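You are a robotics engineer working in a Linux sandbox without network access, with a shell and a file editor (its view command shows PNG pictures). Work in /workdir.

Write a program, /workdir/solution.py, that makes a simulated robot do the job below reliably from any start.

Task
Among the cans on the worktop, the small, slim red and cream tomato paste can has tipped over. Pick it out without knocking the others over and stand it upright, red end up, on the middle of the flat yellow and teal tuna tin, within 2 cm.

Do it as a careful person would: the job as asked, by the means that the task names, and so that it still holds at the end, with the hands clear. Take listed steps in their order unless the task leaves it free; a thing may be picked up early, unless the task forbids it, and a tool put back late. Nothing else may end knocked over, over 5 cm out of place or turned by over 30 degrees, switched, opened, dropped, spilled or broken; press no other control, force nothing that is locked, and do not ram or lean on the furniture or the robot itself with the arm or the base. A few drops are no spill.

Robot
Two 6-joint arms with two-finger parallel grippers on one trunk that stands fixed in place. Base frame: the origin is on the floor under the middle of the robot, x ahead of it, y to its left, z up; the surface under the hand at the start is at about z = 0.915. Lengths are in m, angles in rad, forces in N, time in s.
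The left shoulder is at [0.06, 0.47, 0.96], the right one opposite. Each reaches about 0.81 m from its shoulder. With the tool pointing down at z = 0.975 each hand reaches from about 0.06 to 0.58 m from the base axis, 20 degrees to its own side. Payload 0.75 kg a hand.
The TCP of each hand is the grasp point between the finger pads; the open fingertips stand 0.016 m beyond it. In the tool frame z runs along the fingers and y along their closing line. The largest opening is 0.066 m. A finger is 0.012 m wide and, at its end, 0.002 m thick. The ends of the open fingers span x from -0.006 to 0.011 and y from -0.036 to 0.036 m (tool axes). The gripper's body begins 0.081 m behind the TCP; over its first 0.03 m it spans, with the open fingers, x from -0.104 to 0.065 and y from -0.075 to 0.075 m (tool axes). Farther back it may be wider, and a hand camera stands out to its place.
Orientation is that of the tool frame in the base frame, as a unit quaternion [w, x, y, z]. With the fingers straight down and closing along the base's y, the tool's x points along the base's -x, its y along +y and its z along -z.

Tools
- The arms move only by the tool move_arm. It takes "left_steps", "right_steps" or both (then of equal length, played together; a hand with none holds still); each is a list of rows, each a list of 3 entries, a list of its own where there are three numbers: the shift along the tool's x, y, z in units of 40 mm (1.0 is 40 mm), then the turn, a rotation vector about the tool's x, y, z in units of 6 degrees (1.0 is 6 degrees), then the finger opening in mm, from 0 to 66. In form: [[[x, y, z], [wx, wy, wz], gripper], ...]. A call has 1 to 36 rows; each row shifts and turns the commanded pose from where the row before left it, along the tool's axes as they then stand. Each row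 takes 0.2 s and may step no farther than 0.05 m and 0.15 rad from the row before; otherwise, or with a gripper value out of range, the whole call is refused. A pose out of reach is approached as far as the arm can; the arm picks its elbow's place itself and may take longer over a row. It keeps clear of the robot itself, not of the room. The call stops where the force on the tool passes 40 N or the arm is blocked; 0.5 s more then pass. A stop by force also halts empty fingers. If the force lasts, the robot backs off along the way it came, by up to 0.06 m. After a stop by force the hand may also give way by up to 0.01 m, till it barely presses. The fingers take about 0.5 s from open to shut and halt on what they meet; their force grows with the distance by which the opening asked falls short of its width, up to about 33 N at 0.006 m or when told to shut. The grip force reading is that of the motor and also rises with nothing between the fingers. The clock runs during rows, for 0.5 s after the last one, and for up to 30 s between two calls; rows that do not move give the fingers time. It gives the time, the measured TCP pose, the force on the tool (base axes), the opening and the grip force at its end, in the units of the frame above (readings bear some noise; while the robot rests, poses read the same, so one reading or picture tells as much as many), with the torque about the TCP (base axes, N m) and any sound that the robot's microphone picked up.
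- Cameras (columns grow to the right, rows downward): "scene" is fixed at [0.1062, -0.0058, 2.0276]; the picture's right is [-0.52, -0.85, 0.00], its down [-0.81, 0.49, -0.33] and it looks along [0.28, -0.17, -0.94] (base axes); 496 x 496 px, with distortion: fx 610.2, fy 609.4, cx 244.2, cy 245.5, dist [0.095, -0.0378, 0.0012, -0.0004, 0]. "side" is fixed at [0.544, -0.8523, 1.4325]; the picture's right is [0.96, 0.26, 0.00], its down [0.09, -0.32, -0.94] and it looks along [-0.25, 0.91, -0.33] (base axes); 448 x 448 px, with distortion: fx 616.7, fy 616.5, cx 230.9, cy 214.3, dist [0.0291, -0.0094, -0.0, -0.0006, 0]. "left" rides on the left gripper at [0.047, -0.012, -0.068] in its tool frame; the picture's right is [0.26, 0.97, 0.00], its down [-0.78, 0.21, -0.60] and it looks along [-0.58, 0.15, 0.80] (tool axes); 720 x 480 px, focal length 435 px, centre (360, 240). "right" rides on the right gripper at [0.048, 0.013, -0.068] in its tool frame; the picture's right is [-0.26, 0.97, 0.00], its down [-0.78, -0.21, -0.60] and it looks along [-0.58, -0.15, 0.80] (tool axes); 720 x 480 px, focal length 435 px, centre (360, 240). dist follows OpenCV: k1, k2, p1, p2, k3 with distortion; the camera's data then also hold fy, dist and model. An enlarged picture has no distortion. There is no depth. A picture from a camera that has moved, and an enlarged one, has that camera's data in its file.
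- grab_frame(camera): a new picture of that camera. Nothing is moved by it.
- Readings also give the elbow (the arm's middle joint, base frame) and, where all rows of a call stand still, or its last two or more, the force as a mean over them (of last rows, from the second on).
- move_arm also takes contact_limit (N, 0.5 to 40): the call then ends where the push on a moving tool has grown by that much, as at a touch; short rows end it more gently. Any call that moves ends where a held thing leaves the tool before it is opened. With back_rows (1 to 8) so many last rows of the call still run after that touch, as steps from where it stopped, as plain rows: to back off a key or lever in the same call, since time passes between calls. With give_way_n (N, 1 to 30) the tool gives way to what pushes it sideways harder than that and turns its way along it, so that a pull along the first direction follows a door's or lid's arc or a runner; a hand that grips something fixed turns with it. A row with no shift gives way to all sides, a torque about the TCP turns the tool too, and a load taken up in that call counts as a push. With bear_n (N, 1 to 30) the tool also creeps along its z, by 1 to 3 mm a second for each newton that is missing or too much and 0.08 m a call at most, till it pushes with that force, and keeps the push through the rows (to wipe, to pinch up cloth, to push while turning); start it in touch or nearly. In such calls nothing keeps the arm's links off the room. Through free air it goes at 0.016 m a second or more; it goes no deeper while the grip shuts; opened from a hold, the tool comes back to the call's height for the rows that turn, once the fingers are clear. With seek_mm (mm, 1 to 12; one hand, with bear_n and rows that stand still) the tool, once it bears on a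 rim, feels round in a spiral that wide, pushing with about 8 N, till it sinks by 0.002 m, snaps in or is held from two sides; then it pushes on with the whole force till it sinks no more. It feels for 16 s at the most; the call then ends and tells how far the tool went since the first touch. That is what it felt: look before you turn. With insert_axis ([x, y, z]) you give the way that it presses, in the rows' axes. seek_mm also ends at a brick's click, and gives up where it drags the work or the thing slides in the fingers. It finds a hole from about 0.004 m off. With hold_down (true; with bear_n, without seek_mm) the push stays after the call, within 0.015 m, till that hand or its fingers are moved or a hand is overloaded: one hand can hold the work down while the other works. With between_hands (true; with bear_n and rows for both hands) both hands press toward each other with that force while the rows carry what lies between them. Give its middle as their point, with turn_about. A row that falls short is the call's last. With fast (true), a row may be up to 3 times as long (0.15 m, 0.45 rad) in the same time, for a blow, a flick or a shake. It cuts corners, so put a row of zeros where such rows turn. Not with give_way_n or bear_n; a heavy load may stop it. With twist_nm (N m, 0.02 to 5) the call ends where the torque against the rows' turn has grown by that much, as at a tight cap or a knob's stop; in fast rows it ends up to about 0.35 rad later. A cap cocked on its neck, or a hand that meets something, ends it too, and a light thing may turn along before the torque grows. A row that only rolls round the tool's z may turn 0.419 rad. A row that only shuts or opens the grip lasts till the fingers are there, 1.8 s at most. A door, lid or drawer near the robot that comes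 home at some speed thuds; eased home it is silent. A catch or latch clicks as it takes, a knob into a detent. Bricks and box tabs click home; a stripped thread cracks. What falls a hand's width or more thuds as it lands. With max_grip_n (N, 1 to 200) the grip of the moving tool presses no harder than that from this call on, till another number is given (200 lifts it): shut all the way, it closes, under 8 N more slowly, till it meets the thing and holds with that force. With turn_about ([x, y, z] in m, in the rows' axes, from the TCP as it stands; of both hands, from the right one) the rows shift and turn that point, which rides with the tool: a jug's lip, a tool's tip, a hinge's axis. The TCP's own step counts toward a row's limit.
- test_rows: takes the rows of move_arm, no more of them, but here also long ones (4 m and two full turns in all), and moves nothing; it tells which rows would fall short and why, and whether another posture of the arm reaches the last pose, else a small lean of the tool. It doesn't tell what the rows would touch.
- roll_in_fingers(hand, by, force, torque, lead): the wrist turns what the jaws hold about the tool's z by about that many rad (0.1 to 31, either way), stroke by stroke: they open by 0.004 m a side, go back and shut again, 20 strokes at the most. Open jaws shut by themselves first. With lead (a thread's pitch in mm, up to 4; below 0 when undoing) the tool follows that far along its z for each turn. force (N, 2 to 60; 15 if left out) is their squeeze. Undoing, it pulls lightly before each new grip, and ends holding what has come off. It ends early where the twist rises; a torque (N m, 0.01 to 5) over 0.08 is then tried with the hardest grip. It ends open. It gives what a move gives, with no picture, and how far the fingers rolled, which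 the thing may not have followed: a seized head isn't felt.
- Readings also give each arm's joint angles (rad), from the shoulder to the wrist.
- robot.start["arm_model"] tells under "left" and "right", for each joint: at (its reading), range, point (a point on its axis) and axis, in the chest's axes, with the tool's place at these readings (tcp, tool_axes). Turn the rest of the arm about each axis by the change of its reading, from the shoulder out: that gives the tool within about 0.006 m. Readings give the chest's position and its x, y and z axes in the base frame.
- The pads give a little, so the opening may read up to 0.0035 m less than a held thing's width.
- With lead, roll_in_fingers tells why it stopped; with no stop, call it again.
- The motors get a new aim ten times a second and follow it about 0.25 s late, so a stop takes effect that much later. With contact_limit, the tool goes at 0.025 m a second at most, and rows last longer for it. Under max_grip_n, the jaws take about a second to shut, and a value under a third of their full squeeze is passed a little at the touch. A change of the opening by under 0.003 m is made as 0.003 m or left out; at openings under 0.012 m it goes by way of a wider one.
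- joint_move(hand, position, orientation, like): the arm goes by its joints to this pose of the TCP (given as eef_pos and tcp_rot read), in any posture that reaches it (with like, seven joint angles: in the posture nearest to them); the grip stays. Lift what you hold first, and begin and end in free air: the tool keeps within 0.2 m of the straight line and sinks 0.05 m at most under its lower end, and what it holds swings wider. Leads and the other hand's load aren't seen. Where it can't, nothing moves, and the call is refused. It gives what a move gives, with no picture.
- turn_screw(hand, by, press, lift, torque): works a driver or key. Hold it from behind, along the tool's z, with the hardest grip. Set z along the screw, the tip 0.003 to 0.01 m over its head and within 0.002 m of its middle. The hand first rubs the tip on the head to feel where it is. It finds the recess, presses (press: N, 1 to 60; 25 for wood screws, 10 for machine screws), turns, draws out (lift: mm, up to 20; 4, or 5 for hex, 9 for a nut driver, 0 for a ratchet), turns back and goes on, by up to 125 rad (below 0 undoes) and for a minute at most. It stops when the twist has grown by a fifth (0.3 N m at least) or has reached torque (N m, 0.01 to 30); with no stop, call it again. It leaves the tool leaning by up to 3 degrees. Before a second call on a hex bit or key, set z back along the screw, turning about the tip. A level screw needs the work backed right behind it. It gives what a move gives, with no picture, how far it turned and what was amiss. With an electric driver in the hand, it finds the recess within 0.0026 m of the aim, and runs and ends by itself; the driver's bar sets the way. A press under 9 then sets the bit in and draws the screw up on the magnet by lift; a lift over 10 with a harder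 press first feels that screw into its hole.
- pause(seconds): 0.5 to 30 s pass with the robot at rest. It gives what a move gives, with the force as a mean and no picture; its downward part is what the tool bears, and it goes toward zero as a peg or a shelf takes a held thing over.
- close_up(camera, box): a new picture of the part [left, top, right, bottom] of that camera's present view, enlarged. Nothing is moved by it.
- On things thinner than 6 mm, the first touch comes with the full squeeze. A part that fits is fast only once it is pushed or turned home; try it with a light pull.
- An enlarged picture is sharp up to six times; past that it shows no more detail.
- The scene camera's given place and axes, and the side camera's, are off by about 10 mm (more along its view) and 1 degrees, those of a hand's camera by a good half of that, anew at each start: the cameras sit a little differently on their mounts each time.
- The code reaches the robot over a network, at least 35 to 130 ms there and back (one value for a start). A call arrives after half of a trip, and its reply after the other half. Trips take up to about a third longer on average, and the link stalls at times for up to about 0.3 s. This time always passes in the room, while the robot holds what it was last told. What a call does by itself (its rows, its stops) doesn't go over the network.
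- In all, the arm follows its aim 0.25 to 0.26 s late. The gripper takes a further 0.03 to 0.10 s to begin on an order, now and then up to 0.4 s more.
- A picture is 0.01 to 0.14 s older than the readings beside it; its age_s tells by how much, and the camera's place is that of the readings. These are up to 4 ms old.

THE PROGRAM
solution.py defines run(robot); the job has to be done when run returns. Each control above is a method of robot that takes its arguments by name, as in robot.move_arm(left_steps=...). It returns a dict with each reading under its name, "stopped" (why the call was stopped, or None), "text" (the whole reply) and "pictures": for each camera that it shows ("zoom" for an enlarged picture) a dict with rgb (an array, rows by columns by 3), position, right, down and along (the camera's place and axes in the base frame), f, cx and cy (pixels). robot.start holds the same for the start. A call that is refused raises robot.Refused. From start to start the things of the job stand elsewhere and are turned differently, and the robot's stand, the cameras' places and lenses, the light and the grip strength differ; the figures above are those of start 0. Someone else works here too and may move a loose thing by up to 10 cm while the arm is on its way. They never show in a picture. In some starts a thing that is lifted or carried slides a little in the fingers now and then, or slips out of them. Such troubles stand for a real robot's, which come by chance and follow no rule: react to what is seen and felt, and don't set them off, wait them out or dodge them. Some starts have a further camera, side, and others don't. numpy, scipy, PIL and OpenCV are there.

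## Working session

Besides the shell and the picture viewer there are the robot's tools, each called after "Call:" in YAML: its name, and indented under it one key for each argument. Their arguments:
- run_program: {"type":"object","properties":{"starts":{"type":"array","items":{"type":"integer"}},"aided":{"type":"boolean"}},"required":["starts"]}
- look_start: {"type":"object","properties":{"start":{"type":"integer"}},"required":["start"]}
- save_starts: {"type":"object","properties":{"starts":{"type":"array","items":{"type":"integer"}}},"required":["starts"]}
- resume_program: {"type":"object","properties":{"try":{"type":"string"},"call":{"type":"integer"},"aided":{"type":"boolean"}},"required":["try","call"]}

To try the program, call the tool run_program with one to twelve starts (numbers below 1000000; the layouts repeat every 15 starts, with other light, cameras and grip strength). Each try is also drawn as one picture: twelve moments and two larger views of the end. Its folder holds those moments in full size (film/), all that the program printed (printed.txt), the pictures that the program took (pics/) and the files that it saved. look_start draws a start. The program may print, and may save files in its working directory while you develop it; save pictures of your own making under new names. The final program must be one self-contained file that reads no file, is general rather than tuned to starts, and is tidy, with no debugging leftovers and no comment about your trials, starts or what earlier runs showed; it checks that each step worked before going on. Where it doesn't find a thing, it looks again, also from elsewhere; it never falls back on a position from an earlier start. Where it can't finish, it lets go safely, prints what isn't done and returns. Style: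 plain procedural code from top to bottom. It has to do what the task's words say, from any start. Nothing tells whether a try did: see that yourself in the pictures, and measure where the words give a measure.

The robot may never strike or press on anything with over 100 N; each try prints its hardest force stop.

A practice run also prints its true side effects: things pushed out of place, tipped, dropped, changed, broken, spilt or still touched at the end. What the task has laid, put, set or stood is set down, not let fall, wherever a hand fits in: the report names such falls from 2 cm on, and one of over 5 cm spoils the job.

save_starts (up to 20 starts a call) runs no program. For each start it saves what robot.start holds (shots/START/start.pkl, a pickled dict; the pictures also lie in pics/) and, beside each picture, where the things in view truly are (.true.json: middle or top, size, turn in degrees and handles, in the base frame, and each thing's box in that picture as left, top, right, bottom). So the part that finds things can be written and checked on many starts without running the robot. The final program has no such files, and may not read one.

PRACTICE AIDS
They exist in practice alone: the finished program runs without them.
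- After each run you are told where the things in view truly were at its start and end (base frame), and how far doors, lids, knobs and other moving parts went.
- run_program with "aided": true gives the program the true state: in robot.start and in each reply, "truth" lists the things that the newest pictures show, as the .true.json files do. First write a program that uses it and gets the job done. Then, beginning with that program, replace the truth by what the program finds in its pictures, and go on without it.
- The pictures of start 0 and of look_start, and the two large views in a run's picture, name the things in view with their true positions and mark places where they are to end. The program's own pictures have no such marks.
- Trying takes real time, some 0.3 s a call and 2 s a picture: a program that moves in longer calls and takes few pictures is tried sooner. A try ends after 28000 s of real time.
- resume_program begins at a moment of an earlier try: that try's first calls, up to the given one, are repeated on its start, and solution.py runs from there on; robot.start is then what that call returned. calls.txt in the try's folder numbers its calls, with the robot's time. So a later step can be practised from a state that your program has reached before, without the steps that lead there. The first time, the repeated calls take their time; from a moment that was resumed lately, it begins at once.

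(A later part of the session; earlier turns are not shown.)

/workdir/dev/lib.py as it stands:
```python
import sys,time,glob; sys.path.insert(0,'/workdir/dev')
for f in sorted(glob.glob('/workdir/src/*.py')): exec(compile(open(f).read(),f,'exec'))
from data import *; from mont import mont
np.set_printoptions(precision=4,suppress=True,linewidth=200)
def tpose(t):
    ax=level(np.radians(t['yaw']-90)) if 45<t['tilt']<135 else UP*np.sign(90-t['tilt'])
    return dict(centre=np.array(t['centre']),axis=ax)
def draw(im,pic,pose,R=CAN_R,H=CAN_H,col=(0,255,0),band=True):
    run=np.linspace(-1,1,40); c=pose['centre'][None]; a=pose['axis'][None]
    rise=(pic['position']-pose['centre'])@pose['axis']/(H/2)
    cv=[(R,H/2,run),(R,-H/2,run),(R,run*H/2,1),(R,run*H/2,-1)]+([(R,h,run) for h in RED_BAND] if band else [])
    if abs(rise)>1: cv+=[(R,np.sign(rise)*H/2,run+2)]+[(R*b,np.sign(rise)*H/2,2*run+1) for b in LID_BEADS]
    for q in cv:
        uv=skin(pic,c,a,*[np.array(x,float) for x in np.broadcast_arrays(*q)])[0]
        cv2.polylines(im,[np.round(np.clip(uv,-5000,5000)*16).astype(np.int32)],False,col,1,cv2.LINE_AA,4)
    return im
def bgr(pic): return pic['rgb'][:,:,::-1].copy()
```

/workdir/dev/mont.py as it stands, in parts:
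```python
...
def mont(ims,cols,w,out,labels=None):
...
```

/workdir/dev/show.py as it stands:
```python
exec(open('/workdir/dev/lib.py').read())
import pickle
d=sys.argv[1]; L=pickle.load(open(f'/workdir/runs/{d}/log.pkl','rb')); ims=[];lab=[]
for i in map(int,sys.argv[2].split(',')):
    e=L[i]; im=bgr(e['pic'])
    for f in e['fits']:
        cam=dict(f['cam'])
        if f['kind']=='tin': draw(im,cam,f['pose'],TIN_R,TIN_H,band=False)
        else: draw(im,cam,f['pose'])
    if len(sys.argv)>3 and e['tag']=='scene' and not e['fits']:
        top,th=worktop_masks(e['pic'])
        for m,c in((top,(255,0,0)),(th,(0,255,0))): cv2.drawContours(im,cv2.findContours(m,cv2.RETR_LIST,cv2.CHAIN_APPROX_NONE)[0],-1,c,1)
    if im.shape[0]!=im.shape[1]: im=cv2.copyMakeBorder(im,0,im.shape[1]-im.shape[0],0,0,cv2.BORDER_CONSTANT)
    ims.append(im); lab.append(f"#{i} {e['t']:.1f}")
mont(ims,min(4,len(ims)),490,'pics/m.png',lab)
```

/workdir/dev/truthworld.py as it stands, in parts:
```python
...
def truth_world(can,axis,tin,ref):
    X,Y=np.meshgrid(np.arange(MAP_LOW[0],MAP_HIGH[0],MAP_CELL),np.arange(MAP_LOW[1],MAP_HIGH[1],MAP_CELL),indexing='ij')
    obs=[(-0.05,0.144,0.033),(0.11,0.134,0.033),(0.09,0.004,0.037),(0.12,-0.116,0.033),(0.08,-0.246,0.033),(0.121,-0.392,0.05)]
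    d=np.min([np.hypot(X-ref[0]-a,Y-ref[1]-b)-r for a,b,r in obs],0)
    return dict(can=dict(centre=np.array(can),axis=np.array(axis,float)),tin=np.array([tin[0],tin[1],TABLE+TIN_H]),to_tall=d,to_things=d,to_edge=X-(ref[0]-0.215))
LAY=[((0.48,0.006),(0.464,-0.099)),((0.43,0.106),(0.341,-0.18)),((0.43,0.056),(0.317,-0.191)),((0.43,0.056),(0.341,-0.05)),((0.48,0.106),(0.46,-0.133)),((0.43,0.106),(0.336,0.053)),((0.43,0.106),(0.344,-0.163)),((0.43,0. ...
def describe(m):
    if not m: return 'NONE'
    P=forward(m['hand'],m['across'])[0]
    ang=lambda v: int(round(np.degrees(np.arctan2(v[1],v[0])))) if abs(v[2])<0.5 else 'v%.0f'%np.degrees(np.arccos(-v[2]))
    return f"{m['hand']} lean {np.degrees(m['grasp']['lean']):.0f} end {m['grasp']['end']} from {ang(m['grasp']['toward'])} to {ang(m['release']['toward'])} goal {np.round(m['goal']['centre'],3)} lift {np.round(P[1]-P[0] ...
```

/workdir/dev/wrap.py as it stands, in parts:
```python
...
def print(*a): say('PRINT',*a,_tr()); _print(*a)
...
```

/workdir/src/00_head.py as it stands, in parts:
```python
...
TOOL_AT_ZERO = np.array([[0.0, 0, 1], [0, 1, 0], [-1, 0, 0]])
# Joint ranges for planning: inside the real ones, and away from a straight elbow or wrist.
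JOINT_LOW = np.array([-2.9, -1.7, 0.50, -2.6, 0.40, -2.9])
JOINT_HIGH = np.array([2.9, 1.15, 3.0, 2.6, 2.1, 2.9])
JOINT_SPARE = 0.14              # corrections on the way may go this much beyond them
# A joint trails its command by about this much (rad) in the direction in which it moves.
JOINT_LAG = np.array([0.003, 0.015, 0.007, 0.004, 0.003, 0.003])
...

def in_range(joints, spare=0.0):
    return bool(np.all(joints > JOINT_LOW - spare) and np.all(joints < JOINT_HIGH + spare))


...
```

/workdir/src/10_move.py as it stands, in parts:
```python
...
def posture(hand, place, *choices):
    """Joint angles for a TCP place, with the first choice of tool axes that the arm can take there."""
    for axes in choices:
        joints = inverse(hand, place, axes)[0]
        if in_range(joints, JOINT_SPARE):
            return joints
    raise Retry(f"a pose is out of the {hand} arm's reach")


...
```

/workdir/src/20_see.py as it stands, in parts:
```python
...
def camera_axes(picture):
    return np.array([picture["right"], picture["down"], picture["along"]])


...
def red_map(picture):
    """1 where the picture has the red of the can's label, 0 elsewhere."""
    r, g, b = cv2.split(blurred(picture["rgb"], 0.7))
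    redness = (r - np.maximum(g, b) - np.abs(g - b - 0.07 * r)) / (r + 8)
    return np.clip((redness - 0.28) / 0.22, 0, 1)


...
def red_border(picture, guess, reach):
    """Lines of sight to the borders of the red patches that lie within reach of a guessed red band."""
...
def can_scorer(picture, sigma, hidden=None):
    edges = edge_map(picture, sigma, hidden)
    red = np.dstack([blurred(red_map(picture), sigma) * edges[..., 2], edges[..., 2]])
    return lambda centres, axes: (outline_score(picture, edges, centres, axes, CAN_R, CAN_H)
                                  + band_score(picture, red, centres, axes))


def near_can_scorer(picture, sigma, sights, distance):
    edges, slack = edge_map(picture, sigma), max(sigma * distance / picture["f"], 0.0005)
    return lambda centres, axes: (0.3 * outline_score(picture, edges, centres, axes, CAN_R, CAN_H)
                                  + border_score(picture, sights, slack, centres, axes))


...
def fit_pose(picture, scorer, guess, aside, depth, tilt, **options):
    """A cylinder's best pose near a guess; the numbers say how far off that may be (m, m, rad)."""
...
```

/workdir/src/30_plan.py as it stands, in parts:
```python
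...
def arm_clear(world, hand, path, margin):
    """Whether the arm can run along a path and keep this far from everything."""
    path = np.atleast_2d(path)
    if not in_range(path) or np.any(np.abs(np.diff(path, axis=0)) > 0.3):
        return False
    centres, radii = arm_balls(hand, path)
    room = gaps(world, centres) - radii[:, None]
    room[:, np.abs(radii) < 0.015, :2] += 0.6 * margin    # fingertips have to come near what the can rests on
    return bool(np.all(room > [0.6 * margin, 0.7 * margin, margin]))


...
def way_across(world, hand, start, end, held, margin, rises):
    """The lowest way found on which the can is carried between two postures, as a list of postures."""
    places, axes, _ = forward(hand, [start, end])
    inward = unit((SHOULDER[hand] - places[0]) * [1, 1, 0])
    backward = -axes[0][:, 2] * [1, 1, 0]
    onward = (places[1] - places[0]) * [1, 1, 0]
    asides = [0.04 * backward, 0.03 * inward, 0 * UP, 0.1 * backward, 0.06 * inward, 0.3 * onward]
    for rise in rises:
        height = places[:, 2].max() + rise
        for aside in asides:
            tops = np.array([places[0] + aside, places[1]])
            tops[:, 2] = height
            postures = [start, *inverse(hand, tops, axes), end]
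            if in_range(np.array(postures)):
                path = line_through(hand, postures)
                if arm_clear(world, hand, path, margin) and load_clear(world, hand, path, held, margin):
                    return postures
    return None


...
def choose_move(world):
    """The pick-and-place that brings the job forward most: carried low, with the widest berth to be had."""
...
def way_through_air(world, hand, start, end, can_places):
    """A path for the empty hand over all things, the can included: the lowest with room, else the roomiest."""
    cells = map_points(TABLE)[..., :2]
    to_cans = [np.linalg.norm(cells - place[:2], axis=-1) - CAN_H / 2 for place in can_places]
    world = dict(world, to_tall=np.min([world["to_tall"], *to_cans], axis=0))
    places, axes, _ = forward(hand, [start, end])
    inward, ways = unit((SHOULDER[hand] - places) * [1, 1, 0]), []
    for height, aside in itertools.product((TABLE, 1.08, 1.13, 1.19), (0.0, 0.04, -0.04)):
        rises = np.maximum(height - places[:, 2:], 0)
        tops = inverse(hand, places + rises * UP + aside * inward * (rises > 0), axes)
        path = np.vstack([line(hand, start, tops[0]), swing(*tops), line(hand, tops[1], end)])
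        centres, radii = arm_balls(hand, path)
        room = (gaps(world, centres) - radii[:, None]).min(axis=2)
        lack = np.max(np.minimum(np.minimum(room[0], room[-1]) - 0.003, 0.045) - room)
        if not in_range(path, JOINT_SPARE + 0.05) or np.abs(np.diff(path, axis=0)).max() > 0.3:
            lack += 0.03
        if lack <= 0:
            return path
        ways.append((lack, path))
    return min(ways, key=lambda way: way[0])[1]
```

View /workdir/pics/m.png

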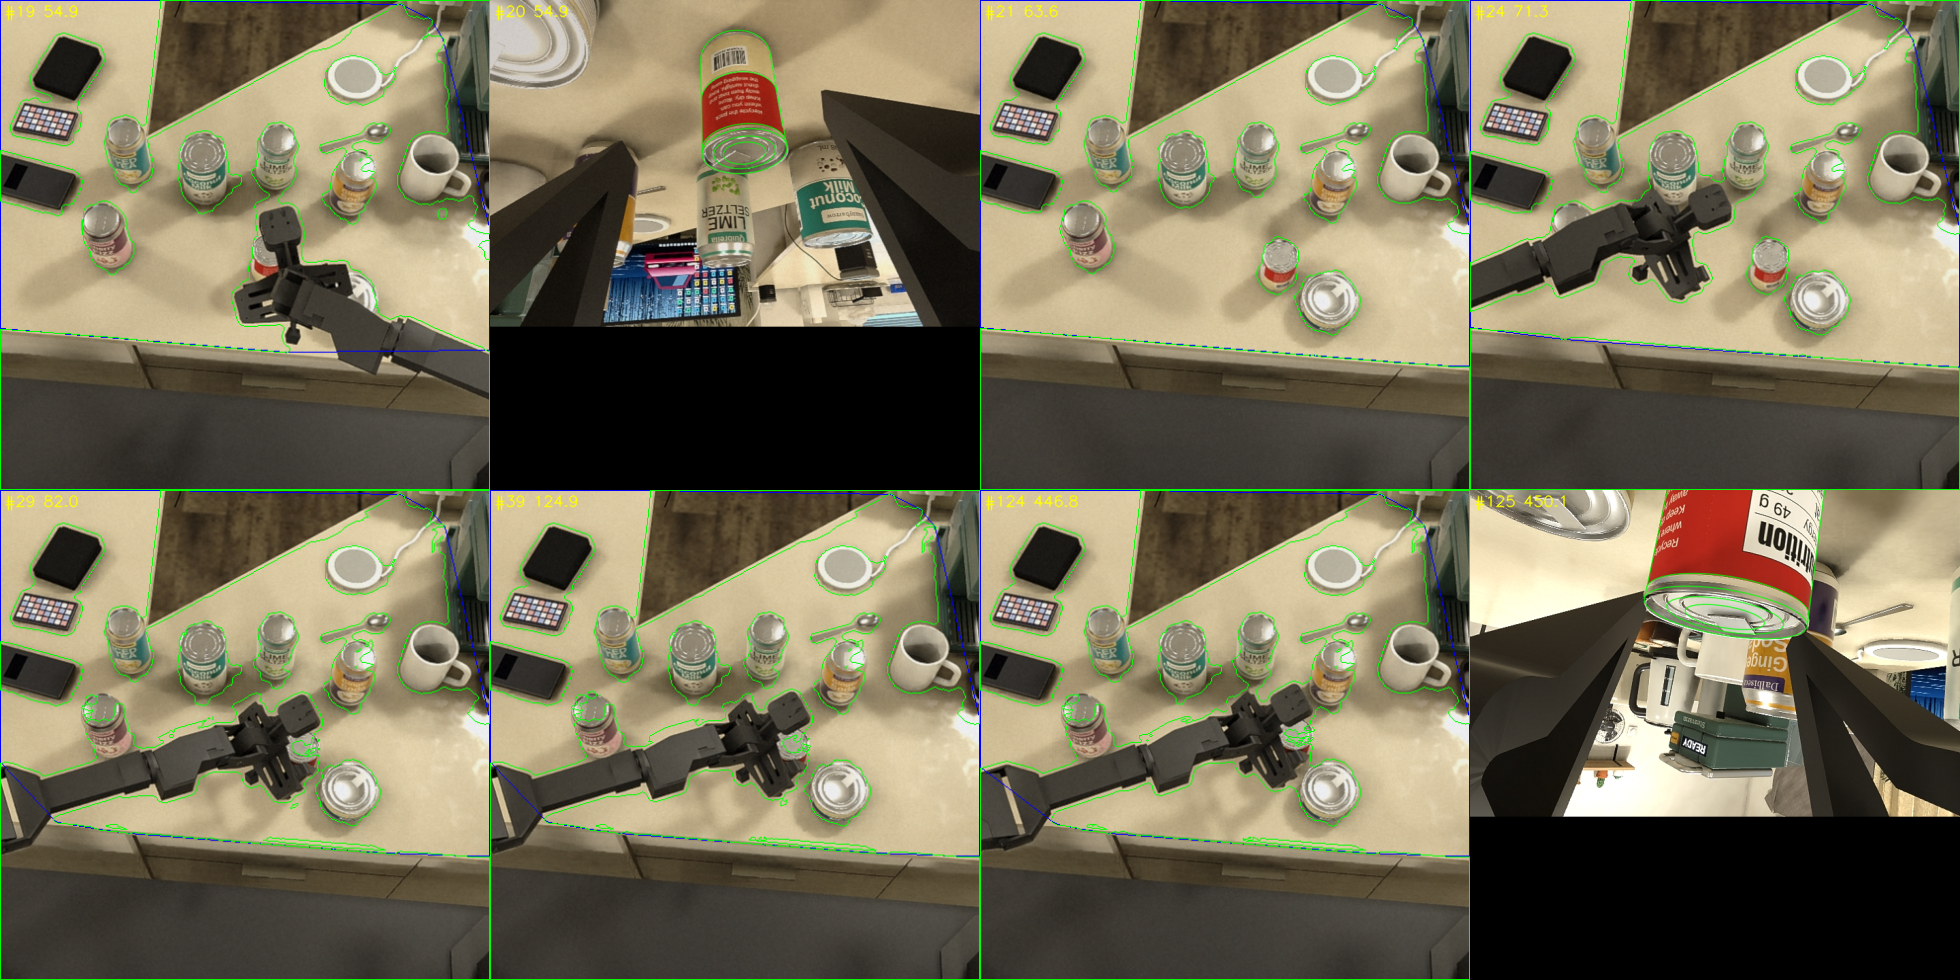

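```bash
cd /workdir && cat dev/truthworld.py; cat dev/t_plan.py; python3 dev/show.py 011_start2 12,14,15 ; python3 -c "
import pickle;s=pickle.load(open('/workdir/shots/0/start.pkl','rb'));print([ (j['range']) for j in s['arm_model']['left']['joints']] if 'joints' in s['arm_model']['left'] else s['arm_model']['left'])"
```

```text
MAP_LOW, MAP_HIGH, MAP_CELL = np.array([0.10, -0.50]), np.array([0.80, 0.50]), 0.002
def truth_world(can,axis,tin,ref):
    X,Y=np.meshgrid(np.arange(MAP_LOW[0],MAP_HIGH[0],MAP_CELL),np.arange(MAP_LOW[1],MAP_HIGH[1],MAP_CELL),indexing='ij')
    obs=[(-0.05,0.144,0.033),(0.11,0.134,0.033),(0.09,0.004,0.037),(0.12,-0.116,0.033),(0.08,-0.246,0.033),(0.121,-0.392,0.05)]
    d=np.min([np.hypot(X-ref[0]-a,Y-ref[1]-b)-r for a,b,r in obs],0)
    return dict(can=dict(centre=np.array(can),axis=np.array(axis,float)),tin=np.array([tin[0],tin[1],TABLE+TIN_H]),to_tall=d,to_things=d,to_edge=X-(ref[0]-0.215))
LAY=[((0.48,0.006),(0.464,-0.099)),((0.43,0.106),(0.341,-0.18)),((0.43,0.056),(0.317,-0.191)),((0.43,0.056),(0.341,-0.05)),((0.48,0.106),(0.46,-0.133)),((0.43,0.106),(0.336,0.053)),((0.43,0.106),(0.344,-0.163)),((0.43,0.056),(0.336,-0.16)),((0.43,0.056),(0.342,-0.087)),((0.48,0.006),(0.391,-0.053)),((0.48,0.056),(0.428,-0.203)),((0.43,0.006),(0.277,-0.079)),((0.48,0.106),(0.436,-0.161)),((0.43,0.106),(0.345,-0.169)),((0.43,0.056),(0.408,-0.243))]
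def describe(m):
    if not m: return 'NONE'
    P=forward(m['hand'],m['across'])[0]
    ang=lambda v: int(round(np.degrees(np.arctan2(v[1],v[0])))) if abs(v[2])<0.5 else 'v%.0f'%np.degrees(np.arccos(-v[2]))
    return f"{m['hand']} lean {np.degrees(m['grasp']['lean']):.0f} end {m['grasp']['end']} from {ang(m['grasp']['toward'])} to {ang(m['release']['toward'])} goal {np.round(m['goal']['centre'],3)} lift {np.round(P[1]-P[0],3)} q {np.round(m['across'][0],1)} {np.round(m['across'][-1],1)}"
import time
for f in ['src/00_head.py','src/10_move.py','src/30_plan.py','dev/truthworld.py']: exec(open('/workdir/'+f).read())
np.set_printoptions(suppress=True,linewidth=200)
for i,(c,t) in enumerate(LAY):
    t0=time.time(); w=truth_world([*c,0.942],[-1,0,0],t,c); m=choose_move(w); print(i,'%.1fs'%(time.time()-t0),describe(m))
    if m:
        w=truth_world(m['goal']['centre'],m['goal']['axis'],t,c); print('      ',describe(choose_move(w)))
{'at': [-0.00227, -0.3365, 0.0, 1.58598, 0.0007, 1.90066, -0.00314], 'range': [[-3.05433, 3.05433], [-1.81514, 1.22173], [0.0, 0.0], [0.03491, 3.10669], [-3.05433, 3.05433], [-1.8326, 2.19911], [-3.05433, 3.05433]], 'point': [[0.06, 0.47, -0.048], [0.06, 0.47, 0.0], [0.06, 0.47, 0.0], [0.0171, 0.4699, 0.3028], [0.2069, 0.4703, 0.366], [0.3018, 0.4705, 0.3976], [0.3009, 0.4705, 0.2929]], 'axis': [[0.0, 0.0, -1.0], [-0.0022, 1.0, 0.0], [0.0, 0.0, 0.0], [-0.0022, 1.0, 0.0], [-0.9488, -0.0021, -0.3159], [-0.002, 1.0, -0.0007], [0.0084, 0.0007, 1.0]], 'slides': [False, False, False, False, False, False, False], 'tcp': [0.3002, 0.4704, 0.1979], 'tool_axes': [[-1.0, 0.0004, 0.0076], [0.0004, 1.0, -0.0007], [-0.0076, -0.0007, -1.0]]}
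```

View /workdir/pics/m.png

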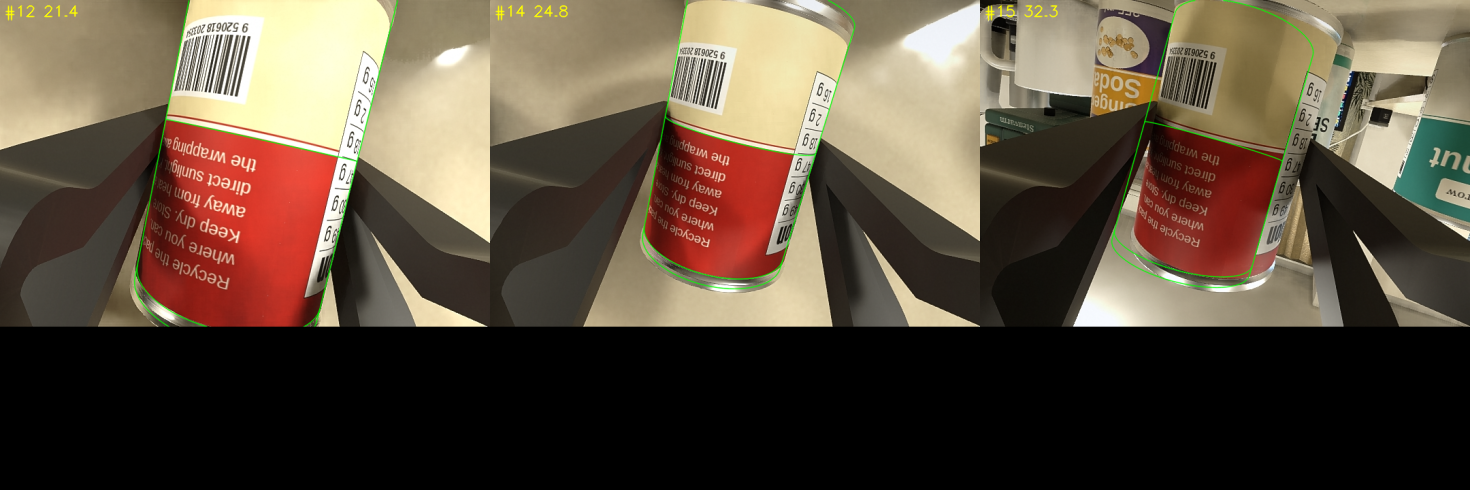

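```bash
cd /workdir && cat > dev/v5.py <<'EOF'
exec(open('/workdir/dev/lib.py').read())
import pickle
L=pickle.load(open('/workdir/runs/011_start2/log.pkl','rb'))
a,b=L[14],L[15]; fa,fb=a['fits'][0],b['fits'][0]
pic=dict(fb['cam'],rgb=b['pic']['rgb'])
A,B=camera_axes(fa['cam']),camera_axes(fb['cam'])
true=dict(centre=pic['position']+(A@(fa['pose']['centre']-fa['cam']['position']))@B,axis=(A@fa['pose']['axis'])@B)
for n,p in(('true',true),('fit',fb['pose']),('guess',fb['guess'])):
    s=red_border(pic,true,0.015); d=np.linalg.norm(true['centre']-pic['position'])
    c,ax=p['centre'][None],p['axis'][None]
    print(n,p['centre'],[round(float(near_can_scorer(pic,sg,s,d)(c,ax)[0]),2) for sg in(8,4,1.2)],[round(float(can_scorer(pic,sg)(c,ax)[0]),2) for sg in(16,8,4,2)])
r=fit_pose(pic,can_scorer,fb['guess'],0.014,0.014,0.06); print(r)
im=draw(draw(bgr(pic),pic,true),pic,r,col=(255,0,0)); red=cv2.cvtColor((red_map(pic)*255).astype(np.uint8),cv2.COLOR_GRAY2BGR)
mont([im,red],2,720,'pics/m.png')
EOF
python3 dev/v5.py
```

```text
true [ 0.3893 -0.073   0.9905] [0.64, 0.51, 0.41] [0.98, 1.2, 1.35, 1.36]
fit [ 0.3949 -0.08    0.9966] [0.72, 0.59, 0.43] [1.03, 1.24, 1.33, 1.35]
guess [ 0.3885 -0.0729  0.9892] [0.59, 0.4, 0.27] [0.95, 1.15, 1.31, 1.4]
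{'centre': array([ 0.394 , -0.0793,  0.9935]), 'axis': array([-0.147 , -0.0265,  0.9888]), 'score': np.float64(1.2634454040947243)}
```

View /workdir/pics/m.png

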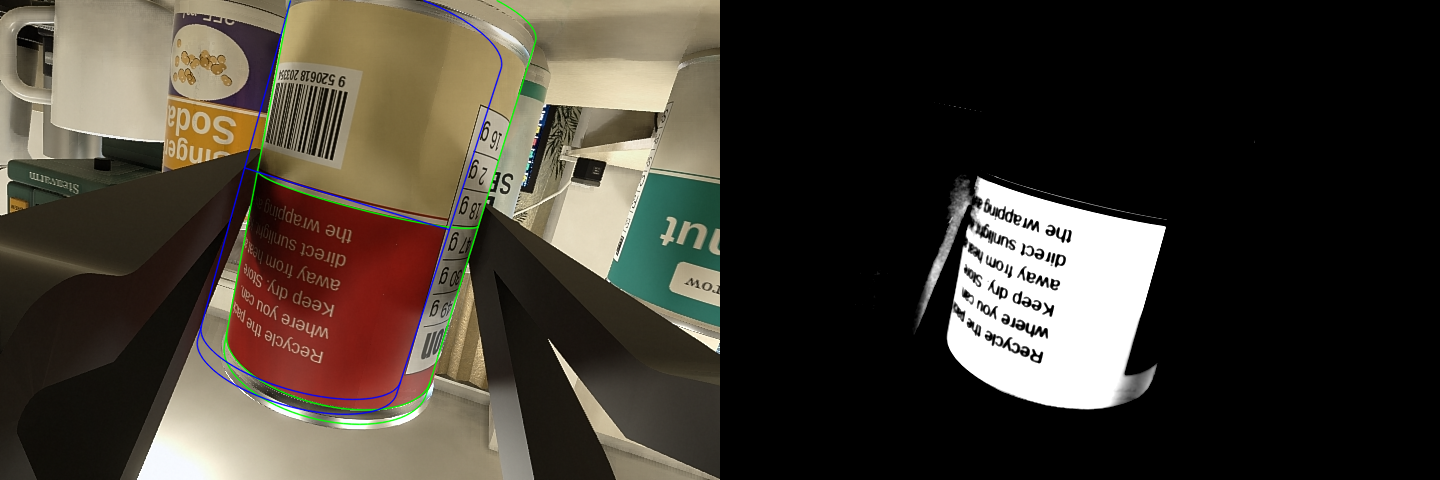

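```bash
cd /workdir && cp -r src src_bak1 && python3 - <<'EOF'
def sub(p,*pairs):
    s=open(p).read()
    for a,b in pairs:
        assert a in s,(p,a)
        s=s.replace(a,b)
    open(p,'w').write(s)
sub('src/00_head.py',
('''# Joint ranges for planning: inside the real ones, and away from a straight elbow or wrist.
JOINT_LOW = np.array([-2.9, -1.7, 0.50, -2.6, 0.40, -2.9])
JOINT_HIGH = np.array([2.9, 1.15, 3.0, 2.6, 2.1, 2.9])
JOINT_SPARE = 0.14              # corrections on the way may go this much beyond them
''','''# Joint ranges, short of a straight elbow or wrist; plans keep to narrower ones that leave room for corrections.
FULL_RANGE = np.array([[-3.05, -1.81, 0.37, -2.9, 0.24, -3.05], [3.05, 1.22, 3.1, 2.9, 2.2, 3.05]])
PLAN_RANGE = np.array([[-2.9, -1.7, 0.85, -2.6, 0.40, -2.9], [2.9, 1.15, 3.0, 2.6, 2.1, 2.9]])
'''),
('''def in_range(joints, spare=0.0):
    return bool(np.all(joints > JOINT_LOW - spare) and np.all(joints < JOINT_HIGH + spare))
''','''def in_range(joints, limits):
    return bool(np.all(joints > limits[0]) and np.all(joints < limits[1]))
'''))
sub('src/10_move.py',('in_range(joints, JOINT_SPARE)','in_range(joints, FULL_RANGE)'))
sub('src/30_plan.py',('if not in_range(path) or','if not in_range(path, PLAN_RANGE) or'),('in_range(np.array(postures))','in_range(np.array(postures), PLAN_RANGE)'),('in_range(path, JOINT_SPARE + 0.05)','in_range(path, FULL_RANGE)'))
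EOF
cat > dev/t_plan.py <<'EOF'
exec(open('/workdir/dev/lib.py').read()); exec(open('/workdir/dev/truthworld.py').read())
if len(sys.argv)>1: PLAN_RANGE[0,2]=float(sys.argv[1])
def cm(w):
    try: return choose_move(w)
    except Retry: return None
for i,(c,t) in enumerate(LAY):
    t0=time.time(); w=truth_world([*c,0.942],[-1,0,0],t,c); m=cm(w); print(i,'%.1fs'%(time.time()-t0),describe(m))
    if m:
        w=truth_world(m['goal']['centre'],m['goal']['axis'],t,c); print('      ',describe(cm(w)))
EOF
python3 dev/t_plan.py 0.85 & python3 dev/t_plan.py 0.5 > /tmp/b.txt; wait; echo; cat /tmp/b.txt
```

```text
0 0.1s left lean 32 end 1 from v10 to -16 goal [0.425 0.025 0.958] lift [-0.021  0.006  0.054] q [ 1.   0.7  1.1 -0.4  1.  -2. ] [ 1.1  0.4  1.6 -1.2  0.7  1.7]
       right lean 45 end 1.0 from 19 to 19 goal [ 0.464 -0.099  0.998] lift [-0.027 -0.009  0.068] q [ 1.1  0.6  1.2 -0.7  0.9  1.1] [ 0.9  0.3  1.6 -0.6  0.7  0.9]
1 0.1s left lean 32 end 1 from v0 to -22 goal [ 0.4   -0.05   0.958] lift [-0.021  0.     0.055] q [ 1.   0.4  1.6 -0.6  0.9 -1.9] [ 1.2  0.6  1.4 -1.1  0.7  1.5]
       right lean 45 end 1.0 from 16 to 16 goal [ 0.341 -0.18   0.998] lift [-0.027 -0.008  0.068] q [ 1.1  0.3  1.6 -0.8  0.8  1.3] [ 1.  -0.1  2.1 -0.8  0.7  1.3]
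2 0.1s left lean 32 end 1 from v0 to -24 goal [ 0.375 -0.05   0.958] lift [-0.021 -0.     0.054] q [ 1.   0.5  1.3 -0.5  1.  -1.9] [ 1.2  0.5  1.4 -1.2  0.7  1.6]
       right lean 45 end 1.0 from 18 to 18 goal [ 0.317 -0.191  0.998] lift [-0.027 -0.009  0.068] q [ 1.1  0.3  1.7 -0.9  0.7  1.3] [ 1.1 -0.2  2.2 -0.8  0.7  1.3]
3 0.1s left lean 32 end 1 from v0 to -19 goal [0.325 0.1   0.958] lift [-0.021 -0.     0.054] q [ 1.   0.5  1.3 -0.5  1.  -1.9] [ 1.2  0.1  2.1 -1.4  0.7  1.9]
       left lean 45 end 1.0 from -19 to -19 goal [ 0.341 -0.05   0.998] lift [-0.027  0.009  0.068] q [ 1.2  0.1  2.  -0.9  0.7  1.5] [ 1.3  0.5  1.2 -0.7  1.   1.2]
4 0.1s left lean 32 end 1 from v0 to -14 goal [0.45  0.025 0.958] lift [-0.021 -0.     0.055] q [ 0.9  0.5  1.4 -0.5  0.9 -2. ] [ 1.1  0.5  1.5 -1.2  0.7  1.6]
       right lean 45 end 1.0 from 17 to 17 goal [ 0.46  -0.133  0.998] lift [-0.027 -0.008  0.068] q [ 1.1  0.6  1.1 -0.7  0.9  1.1] [ 0.8  0.2  1.7 -0.7  0.6  1. ]
5 3.9s left lean 32 end 1 from v0 to -5 goal [ 0.425 -0.05   0.958] lift [-0.021  0.021  0.054] q [ 1.   0.4  1.6 -0.6  0.9 -1.9] [ 1.2  0.8  1.  -1.   1.1  1.5]
       right lean 45 end 1.0 from 14 to 14 goal [0.336 0.053 0.998] lift [-0.027 -0.007  0.068] q [ 1.   0.4  1.5 -0.8  0.8  1.3] [ 1.3  0.6  1.1 -0.7  1.1  1.3]
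6 0.1s left lean 32 end 1 from v0 to -23 goal [ 0.375 -0.025  0.958] lift [-0.021  0.     0.055] q [ 1.   0.4  1.6 -0.6  0.9 -1.9] [ 1.2  0.5  1.5 -1.2  0.7  1.6]
       right lean 45 end 1.0 from 20 to 20 goal [ 0.344 -0.163  0.998] lift [-0.027 -0.01   0.068] q [ 1.1  0.4  1.6 -0.8  0.8  1.3] [ 1.  -0.1  2.1 -0.8  0.7  1.2]
7 0.1s left lean 32 end 1 from v0 to -23 goal [ 0.375 -0.025  0.958] lift [-0.021 -0.     0.054] q [ 1.   0.5  1.3 -0.5  1.  -1.9] [ 1.2  0.5  1.5 -1.2  0.7  1.6]
       right lean 45 end 1.0 from 20 to 20 goal [ 0.336 -0.16   0.998] lift [-0.027 -0.01   0.068] q [ 1.1  0.4  1.6 -0.8  0.8  1.3] [ 1.1 -0.1  2.1 -0.8  0.7  1.2]
8 0.1s left lean 32 end 1 from v0 to -18 goal [0.375 0.05  0.958] lift [-0.021 -0.     0.054] q [ 1.   0.5  1.3 -0.5  1.  -1.9] [ 1.2  0.3  1.8 -1.3  0.7  1.8]
       left lean 45 end 1.0 from -18 to -28 goal [ 0.342 -0.087  0.998] lift [-0.027  0.009  0.068] q [ 1.1  0.3  1.7 -0.9  0.7  1.3] [ 1.3  0.6  1.1 -0.6  1.   1. ]
9 1.9s left lean 32 end 1 from v10 to -19 goal [0.35  0.075 0.958] lift [-0.02   0.022  0.126] q [ 1.   0.7  1.1 -0.4  1.  -2. ] [ 1.2  0.2  2.  -1.4  0.7  1.9]
       left lean 45 end 1.0 from -19 to -19 goal [ 0.391 -0.053  0.998] lift [-0.027  0.009  0.068] q [ 1.1  0.2  1.8 -0.9  0.7  1.4] [ 1.2  0.6  1.1 -0.7  1.   1.1]
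10 0.1s left lean 32 end 1 from v0 to -18 goal [ 0.45  -0.05   0.958] lift [-0.021 -0.     0.055] q [ 0.9  0.6  1.2 -0.5  1.1 -2. ] [ 1.1  0.7  1.2 -1.1  0.8  1.4]
       right lean 45 end 1.0 from 12 to 12 goal [ 0.428 -0.203  0.998] lift [-0.028 -0.006  0.068] q [ 1.   0.4  1.5 -0.8  0.8  1.2] [ 0.8 -0.   2.  -0.7  0.6  1.1]
11 0.1s left lean 32 end 1 from v0 to -4 goal [0.4   0.    0.958] lift [-0.021  0.     0.055] q [ 1.1  0.7  1.1 -0.5  1.2 -1.9] [ 1.2  0.6  1.4 -1.1  1.   1.7]
       left lean 45 end 1.0 from -4 to -18 goal [ 0.277 -0.079  0.998] lift [-0.028  0.002  0.068] q [ 1.2  0.6  1.3 -0.8  1.1  1.4] [ 1.4  0.6  1.1 -0.8  1.2  1.3]
12 0.1s left lean 32 end 1 from v0 to -15 goal [0.45  0.    0.958] lift [-0.021 -0.     0.055] q [ 0.9  0.5  1.4 -0.5  0.9 -2. ] [ 1.1  0.5  1.4 -1.2  0.7  1.5]
       right lean 45 end 1.0 from 15 to 15 goal [ 0.436 -0.161  0.998] lift [-0.027 -0.007  0.068] q [ 1.   0.6  1.2 -0.7  0.8  1.1] [ 0.8  0.1  1.9 -0.7  0.6  1. ]
13 0.1s left lean 32 end 1 from v0 to -23 goal [ 0.375 -0.025  0.958] lift [-0.021  0.     0.055] q [ 1.   0.4  1.6 -0.6  0.9 -1.9] [ 1.2  0.5  1.5 -1.2  0.7  1.6]
       right lean 45 end 1.0 from 20 to 20 goal [ 0.345 -0.169  0.998] lift [-0.027 -0.01   0.068] q [ 1.1  0.4  1.6 -0.8  0.8  1.3] [ 1.  -0.1  2.1 -0.8  0.7  1.2]
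14 0.1s left lean 32 end 1 from v0 to -24 goal [ 0.4   -0.1    0.958] lift [-0.021 -0.     0.054] q [ 1.   0.5  1.3 -0.5  1.  -1.9] [ 1.2  0.7  1.1 -1.   0.8  1.3]
       right lean 45 end 1.0 from 12 to 12 goal [ 0.408 -0.243  0.998] lift [-0.028 -0.006  0.068] q [ 1.   0.2  1.8 -0.9  0.7  1.4] [ 0.7 -0.1  2.1 -0.7  0.6  1. ]

0 0.1s left lean 32 end 1 from v10 to -16 goal [0.425 0.025 0.958] lift [-0.021  0.006  0.054] q [ 1.   0.7  1.1 -0.4  1.  -2. ] [ 1.1  0.4  1.6 -1.2  0.7  1.7]
       right lean 45 end 1.0 from 19 to 19 goal [ 0.464 -0.099  0.998] lift [-0.027 -0.009  0.068] q [ 1.1  0.6  1.2 -0.7  0.9  1.1] [ 0.9  0.3  1.6 -0.6  0.7  0.9]
1 0.1s left lean 32 end 1 from v0 to -22 goal [ 0.4   -0.05   0.958] lift [-0.021  0.     0.055] q [ 1.   0.4  1.6 -0.6  0.9 -1.9] [ 1.2  0.6  1.4 -1.1  0.7  1.5]
       right lean 45 end 1.0 from 16 to 16 goal [ 0.341 -0.18   0.998] lift [-0.027 -0.008  0.068] q [ 1.1  0.3  1.6 -0.8  0.8  1.3] [ 1.  -0.1  2.1 -0.8  0.7  1.3]
2 0.1s left lean 32 end 1 from v0 to -24 goal [ 0.375 -0.05   0.958] lift [-0.021 -0.     0.054] q [ 1.   0.5  1.3 -0.5  1.  -1.9] [ 1.2  0.5  1.4 -1.2  0.7  1.6]
       right lean 45 end 1.0 from 18 to 18 goal [ 0.317 -0.191  0.998] lift [-0.027 -0.009  0.068] q [ 1.1  0.3  1.7 -0.9  0.7  1.3] [ 1.1 -0.2  2.2 -0.8  0.7  1.3]
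3 0.1s left lean 32 end 1 from v0 to -19 goal [0.325 0.1   0.958] lift [-0.021 -0.     0.054] q [ 1.   0.5  1.3 -0.5  1.  -1.9] [ 1.2  0.1  2.1 -1.4  0.7  1.9]
       left lean 45 end 1.0 from -19 to -19 goal [ 0.341 -0.05   0.998] lift [-0.027  0.009  0.068] q [ 1.2  0.1  2.  -0.9  0.7  1.5] [ 1.3  0.5  1.2 -0.7  1.   1.2]
4 0.1s left lean 32 end 1 from v0 to -14 goal [0.45  0.025 0.958] lift [-0.021 -0.     0.055] q [ 0.9  0.5  1.4 -0.5  0.9 -2. ] [ 1.1  0.5  1.5 -1.2  0.7  1.6]
       right lean 45 end 1.0 from 17 to 17 goal [ 0.46  -0.133  0.998] lift [-0.027 -0.008  0.068] q [ 1.1  0.6  1.1 -0.7  0.9  1.1] [ 0.8  0.2  1.7 -0.7  0.6  1. ]
5 5.6s left lean 32 end 1 from v0 to -5 goal [ 0.425 -0.05   0.958] lift [-0.021  0.021  0.054] q [ 1.   0.4  1.6 -0.6  0.9 -1.9] [ 1.2  0.8  1.  -1.   1.1  1.5]
       right lean 45 end 1.0 from 14 to 14 goal [0.336 0.053 0.998] lift [-0.027 -0.007  0.068] q [ 1.   0.4  1.5 -0.8  0.8  1.3] [ 1.3  0.6  1.1 -0.7  1.1  1.3]
6 0.1s left lean 32 end 1 from v0 to -23 goal [ 0.375 -0.025  0.958] lift [-0.021  0.     0.055] q [ 1.   0.4  1.6 -0.6  0.9 -1.9] [ 1.2  0.5  1.5 -1.2  0.7  1.6]
       right lean 45 end 1.0 from 20 to 20 goal [ 0.344 -0.163  0.998] lift [-0.027 -0.01   0.068] q [ 1.1  0.4  1.6 -0.8  0.8  1.3] [ 1.  -0.1  2.1 -0.8  0.7  1.2]
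7 0.1s left lean 32 end 1 from v0 to -23 goal [ 0.375 -0.025  0.958] lift [-0.021 -0.     0.054] q [ 1.   0.5  1.3 -0.5  1.  -1.9] [ 1.2  0.5  1.5 -1.2  0.7  1.6]
       right lean 45 end 1.0 from 20 to 20 goal [ 0.336 -0.16   0.998] lift [-0.027 -0.01   0.068] q [ 1.1  0.4  1.6 -0.8  0.8  1.3] [ 1.1 -0.1  2.1 -0.8  0.7  1.2]
8 0.1s left lean 32 end 1 from v0 to -18 goal [0.375 0.05  0.958] lift [-0.021 -0.     0.054] q [ 1.   0.5  1.3 -0.5  1.  -1.9] [ 1.2  0.3  1.8 -1.3  0.7  1.8]
       left lean 45 end 1.0 from -18 to -18 goal [ 0.342 -0.087  0.998] lift [-0.027  0.009  0.068] q [ 1.1  0.3  1.7 -0.9  0.7  1.3] [ 1.3  0.7  0.9 -0.7  1.1  1.1]
9 0.5s left lean 26 end 1 from v10 to -19 goal [0.35  0.075 0.958] lift [-0.018  0.006  0.091] q [ 0.9  0.7  1.  -0.3  1.1 -2.1] [ 1.2  0.2  2.  -1.6  0.8  2.1]
       left lean 45 end 1.0 from -19 to -19 goal [ 0.391 -0.053  0.998] lift [-0.027  0.009  0.068] q [ 1.1  0.2  1.8 -0.9  0.7  1.4] [ 1.2  0.6  1.1 -0.7  1.   1.1]
10 0.1s left lean 32 end 1 from v0 to -18 goal [ 0.45  -0.05   0.958] lift [-0.021 -0.     0.055] q [ 0.9  0.6  1.2 -0.5  1.1 -2. ] [ 1.1  0.7  1.2 -1.1  0.8  1.4]
       right lean 45 end 1.0 from 12 to 12 goal [ 0.428 -0.203  0.998] lift [-0.028 -0.006  0.068] q [ 1.   0.4  1.5 -0.8  0.8  1.2] [ 0.8 -0.   2.  -0.7  0.6  1.1]
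11 0.1s left lean 32 end 1 from v0 to -4 goal [0.4   0.    0.958] lift [-0.021  0.     0.055] q [ 1.1  0.7  1.1 -0.5  1.2 -1.9] [ 1.2  0.6  1.4 -1.1  1.   1.7]
       left lean 45 end 1.0 from -4 to -4 goal [ 0.277 -0.079  0.998] lift [-0.028  0.002  0.068] q [ 1.2  0.6  1.3 -0.8  1.1  1.4] [ 1.4  0.7  0.8 -0.8  1.4  1.4]
12 0.1s left lean 32 end 1 from v0 to -15 goal [0.45  0.    0.958] lift [-0.021 -0.     0.055] q [ 0.9  0.5  1.4 -0.5  0.9 -2. ] [ 1.1  0.5  1.4 -1.2  0.7  1.5]
       right lean 45 end 1.0 from 15 to 15 goal [ 0.436 -0.161  0.998] lift [-0.027 -0.007  0.068] q [ 1.   0.6  1.2 -0.7  0.8  1.1] [ 0.8  0.1  1.9 -0.7  0.6  1. ]
13 0.1s left lean 32 end 1 from v0 to -23 goal [ 0.375 -0.025  0.958] lift [-0.021  0.     0.055] q [ 1.   0.4  1.6 -0.6  0.9 -1.9] [ 1.2  0.5  1.5 -1.2  0.7  1.6]
       right lean 45 end 1.0 from 20 to 20 goal [ 0.345 -0.169  0.998] lift [-0.027 -0.01   0.068] q [ 1.1  0.4  1.6 -0.8  0.8  1.3] [ 1.  -0.1  2.1 -0.8  0.7  1.2]
14 0.1s left lean 32 end 1 from v0 to -24 goal [ 0.4   -0.1    0.958] lift [-0.021 -0.     0.054] q [ 1.   0.5  1.3 -0.5  1.  -1.9] [ 1.2  0.7  1.1 -1.   0.8  1.3]
       right lean 45 end 1.0 from 12 to 12 goal [ 0.408 -0.243  0.998] lift [-0.028 -0.006  0.068] q [ 1.   0.2  1.8 -0.9  0.7  1.4] [ 0.7 -0.1  2.1 -0.7  0.6  1. ]
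```

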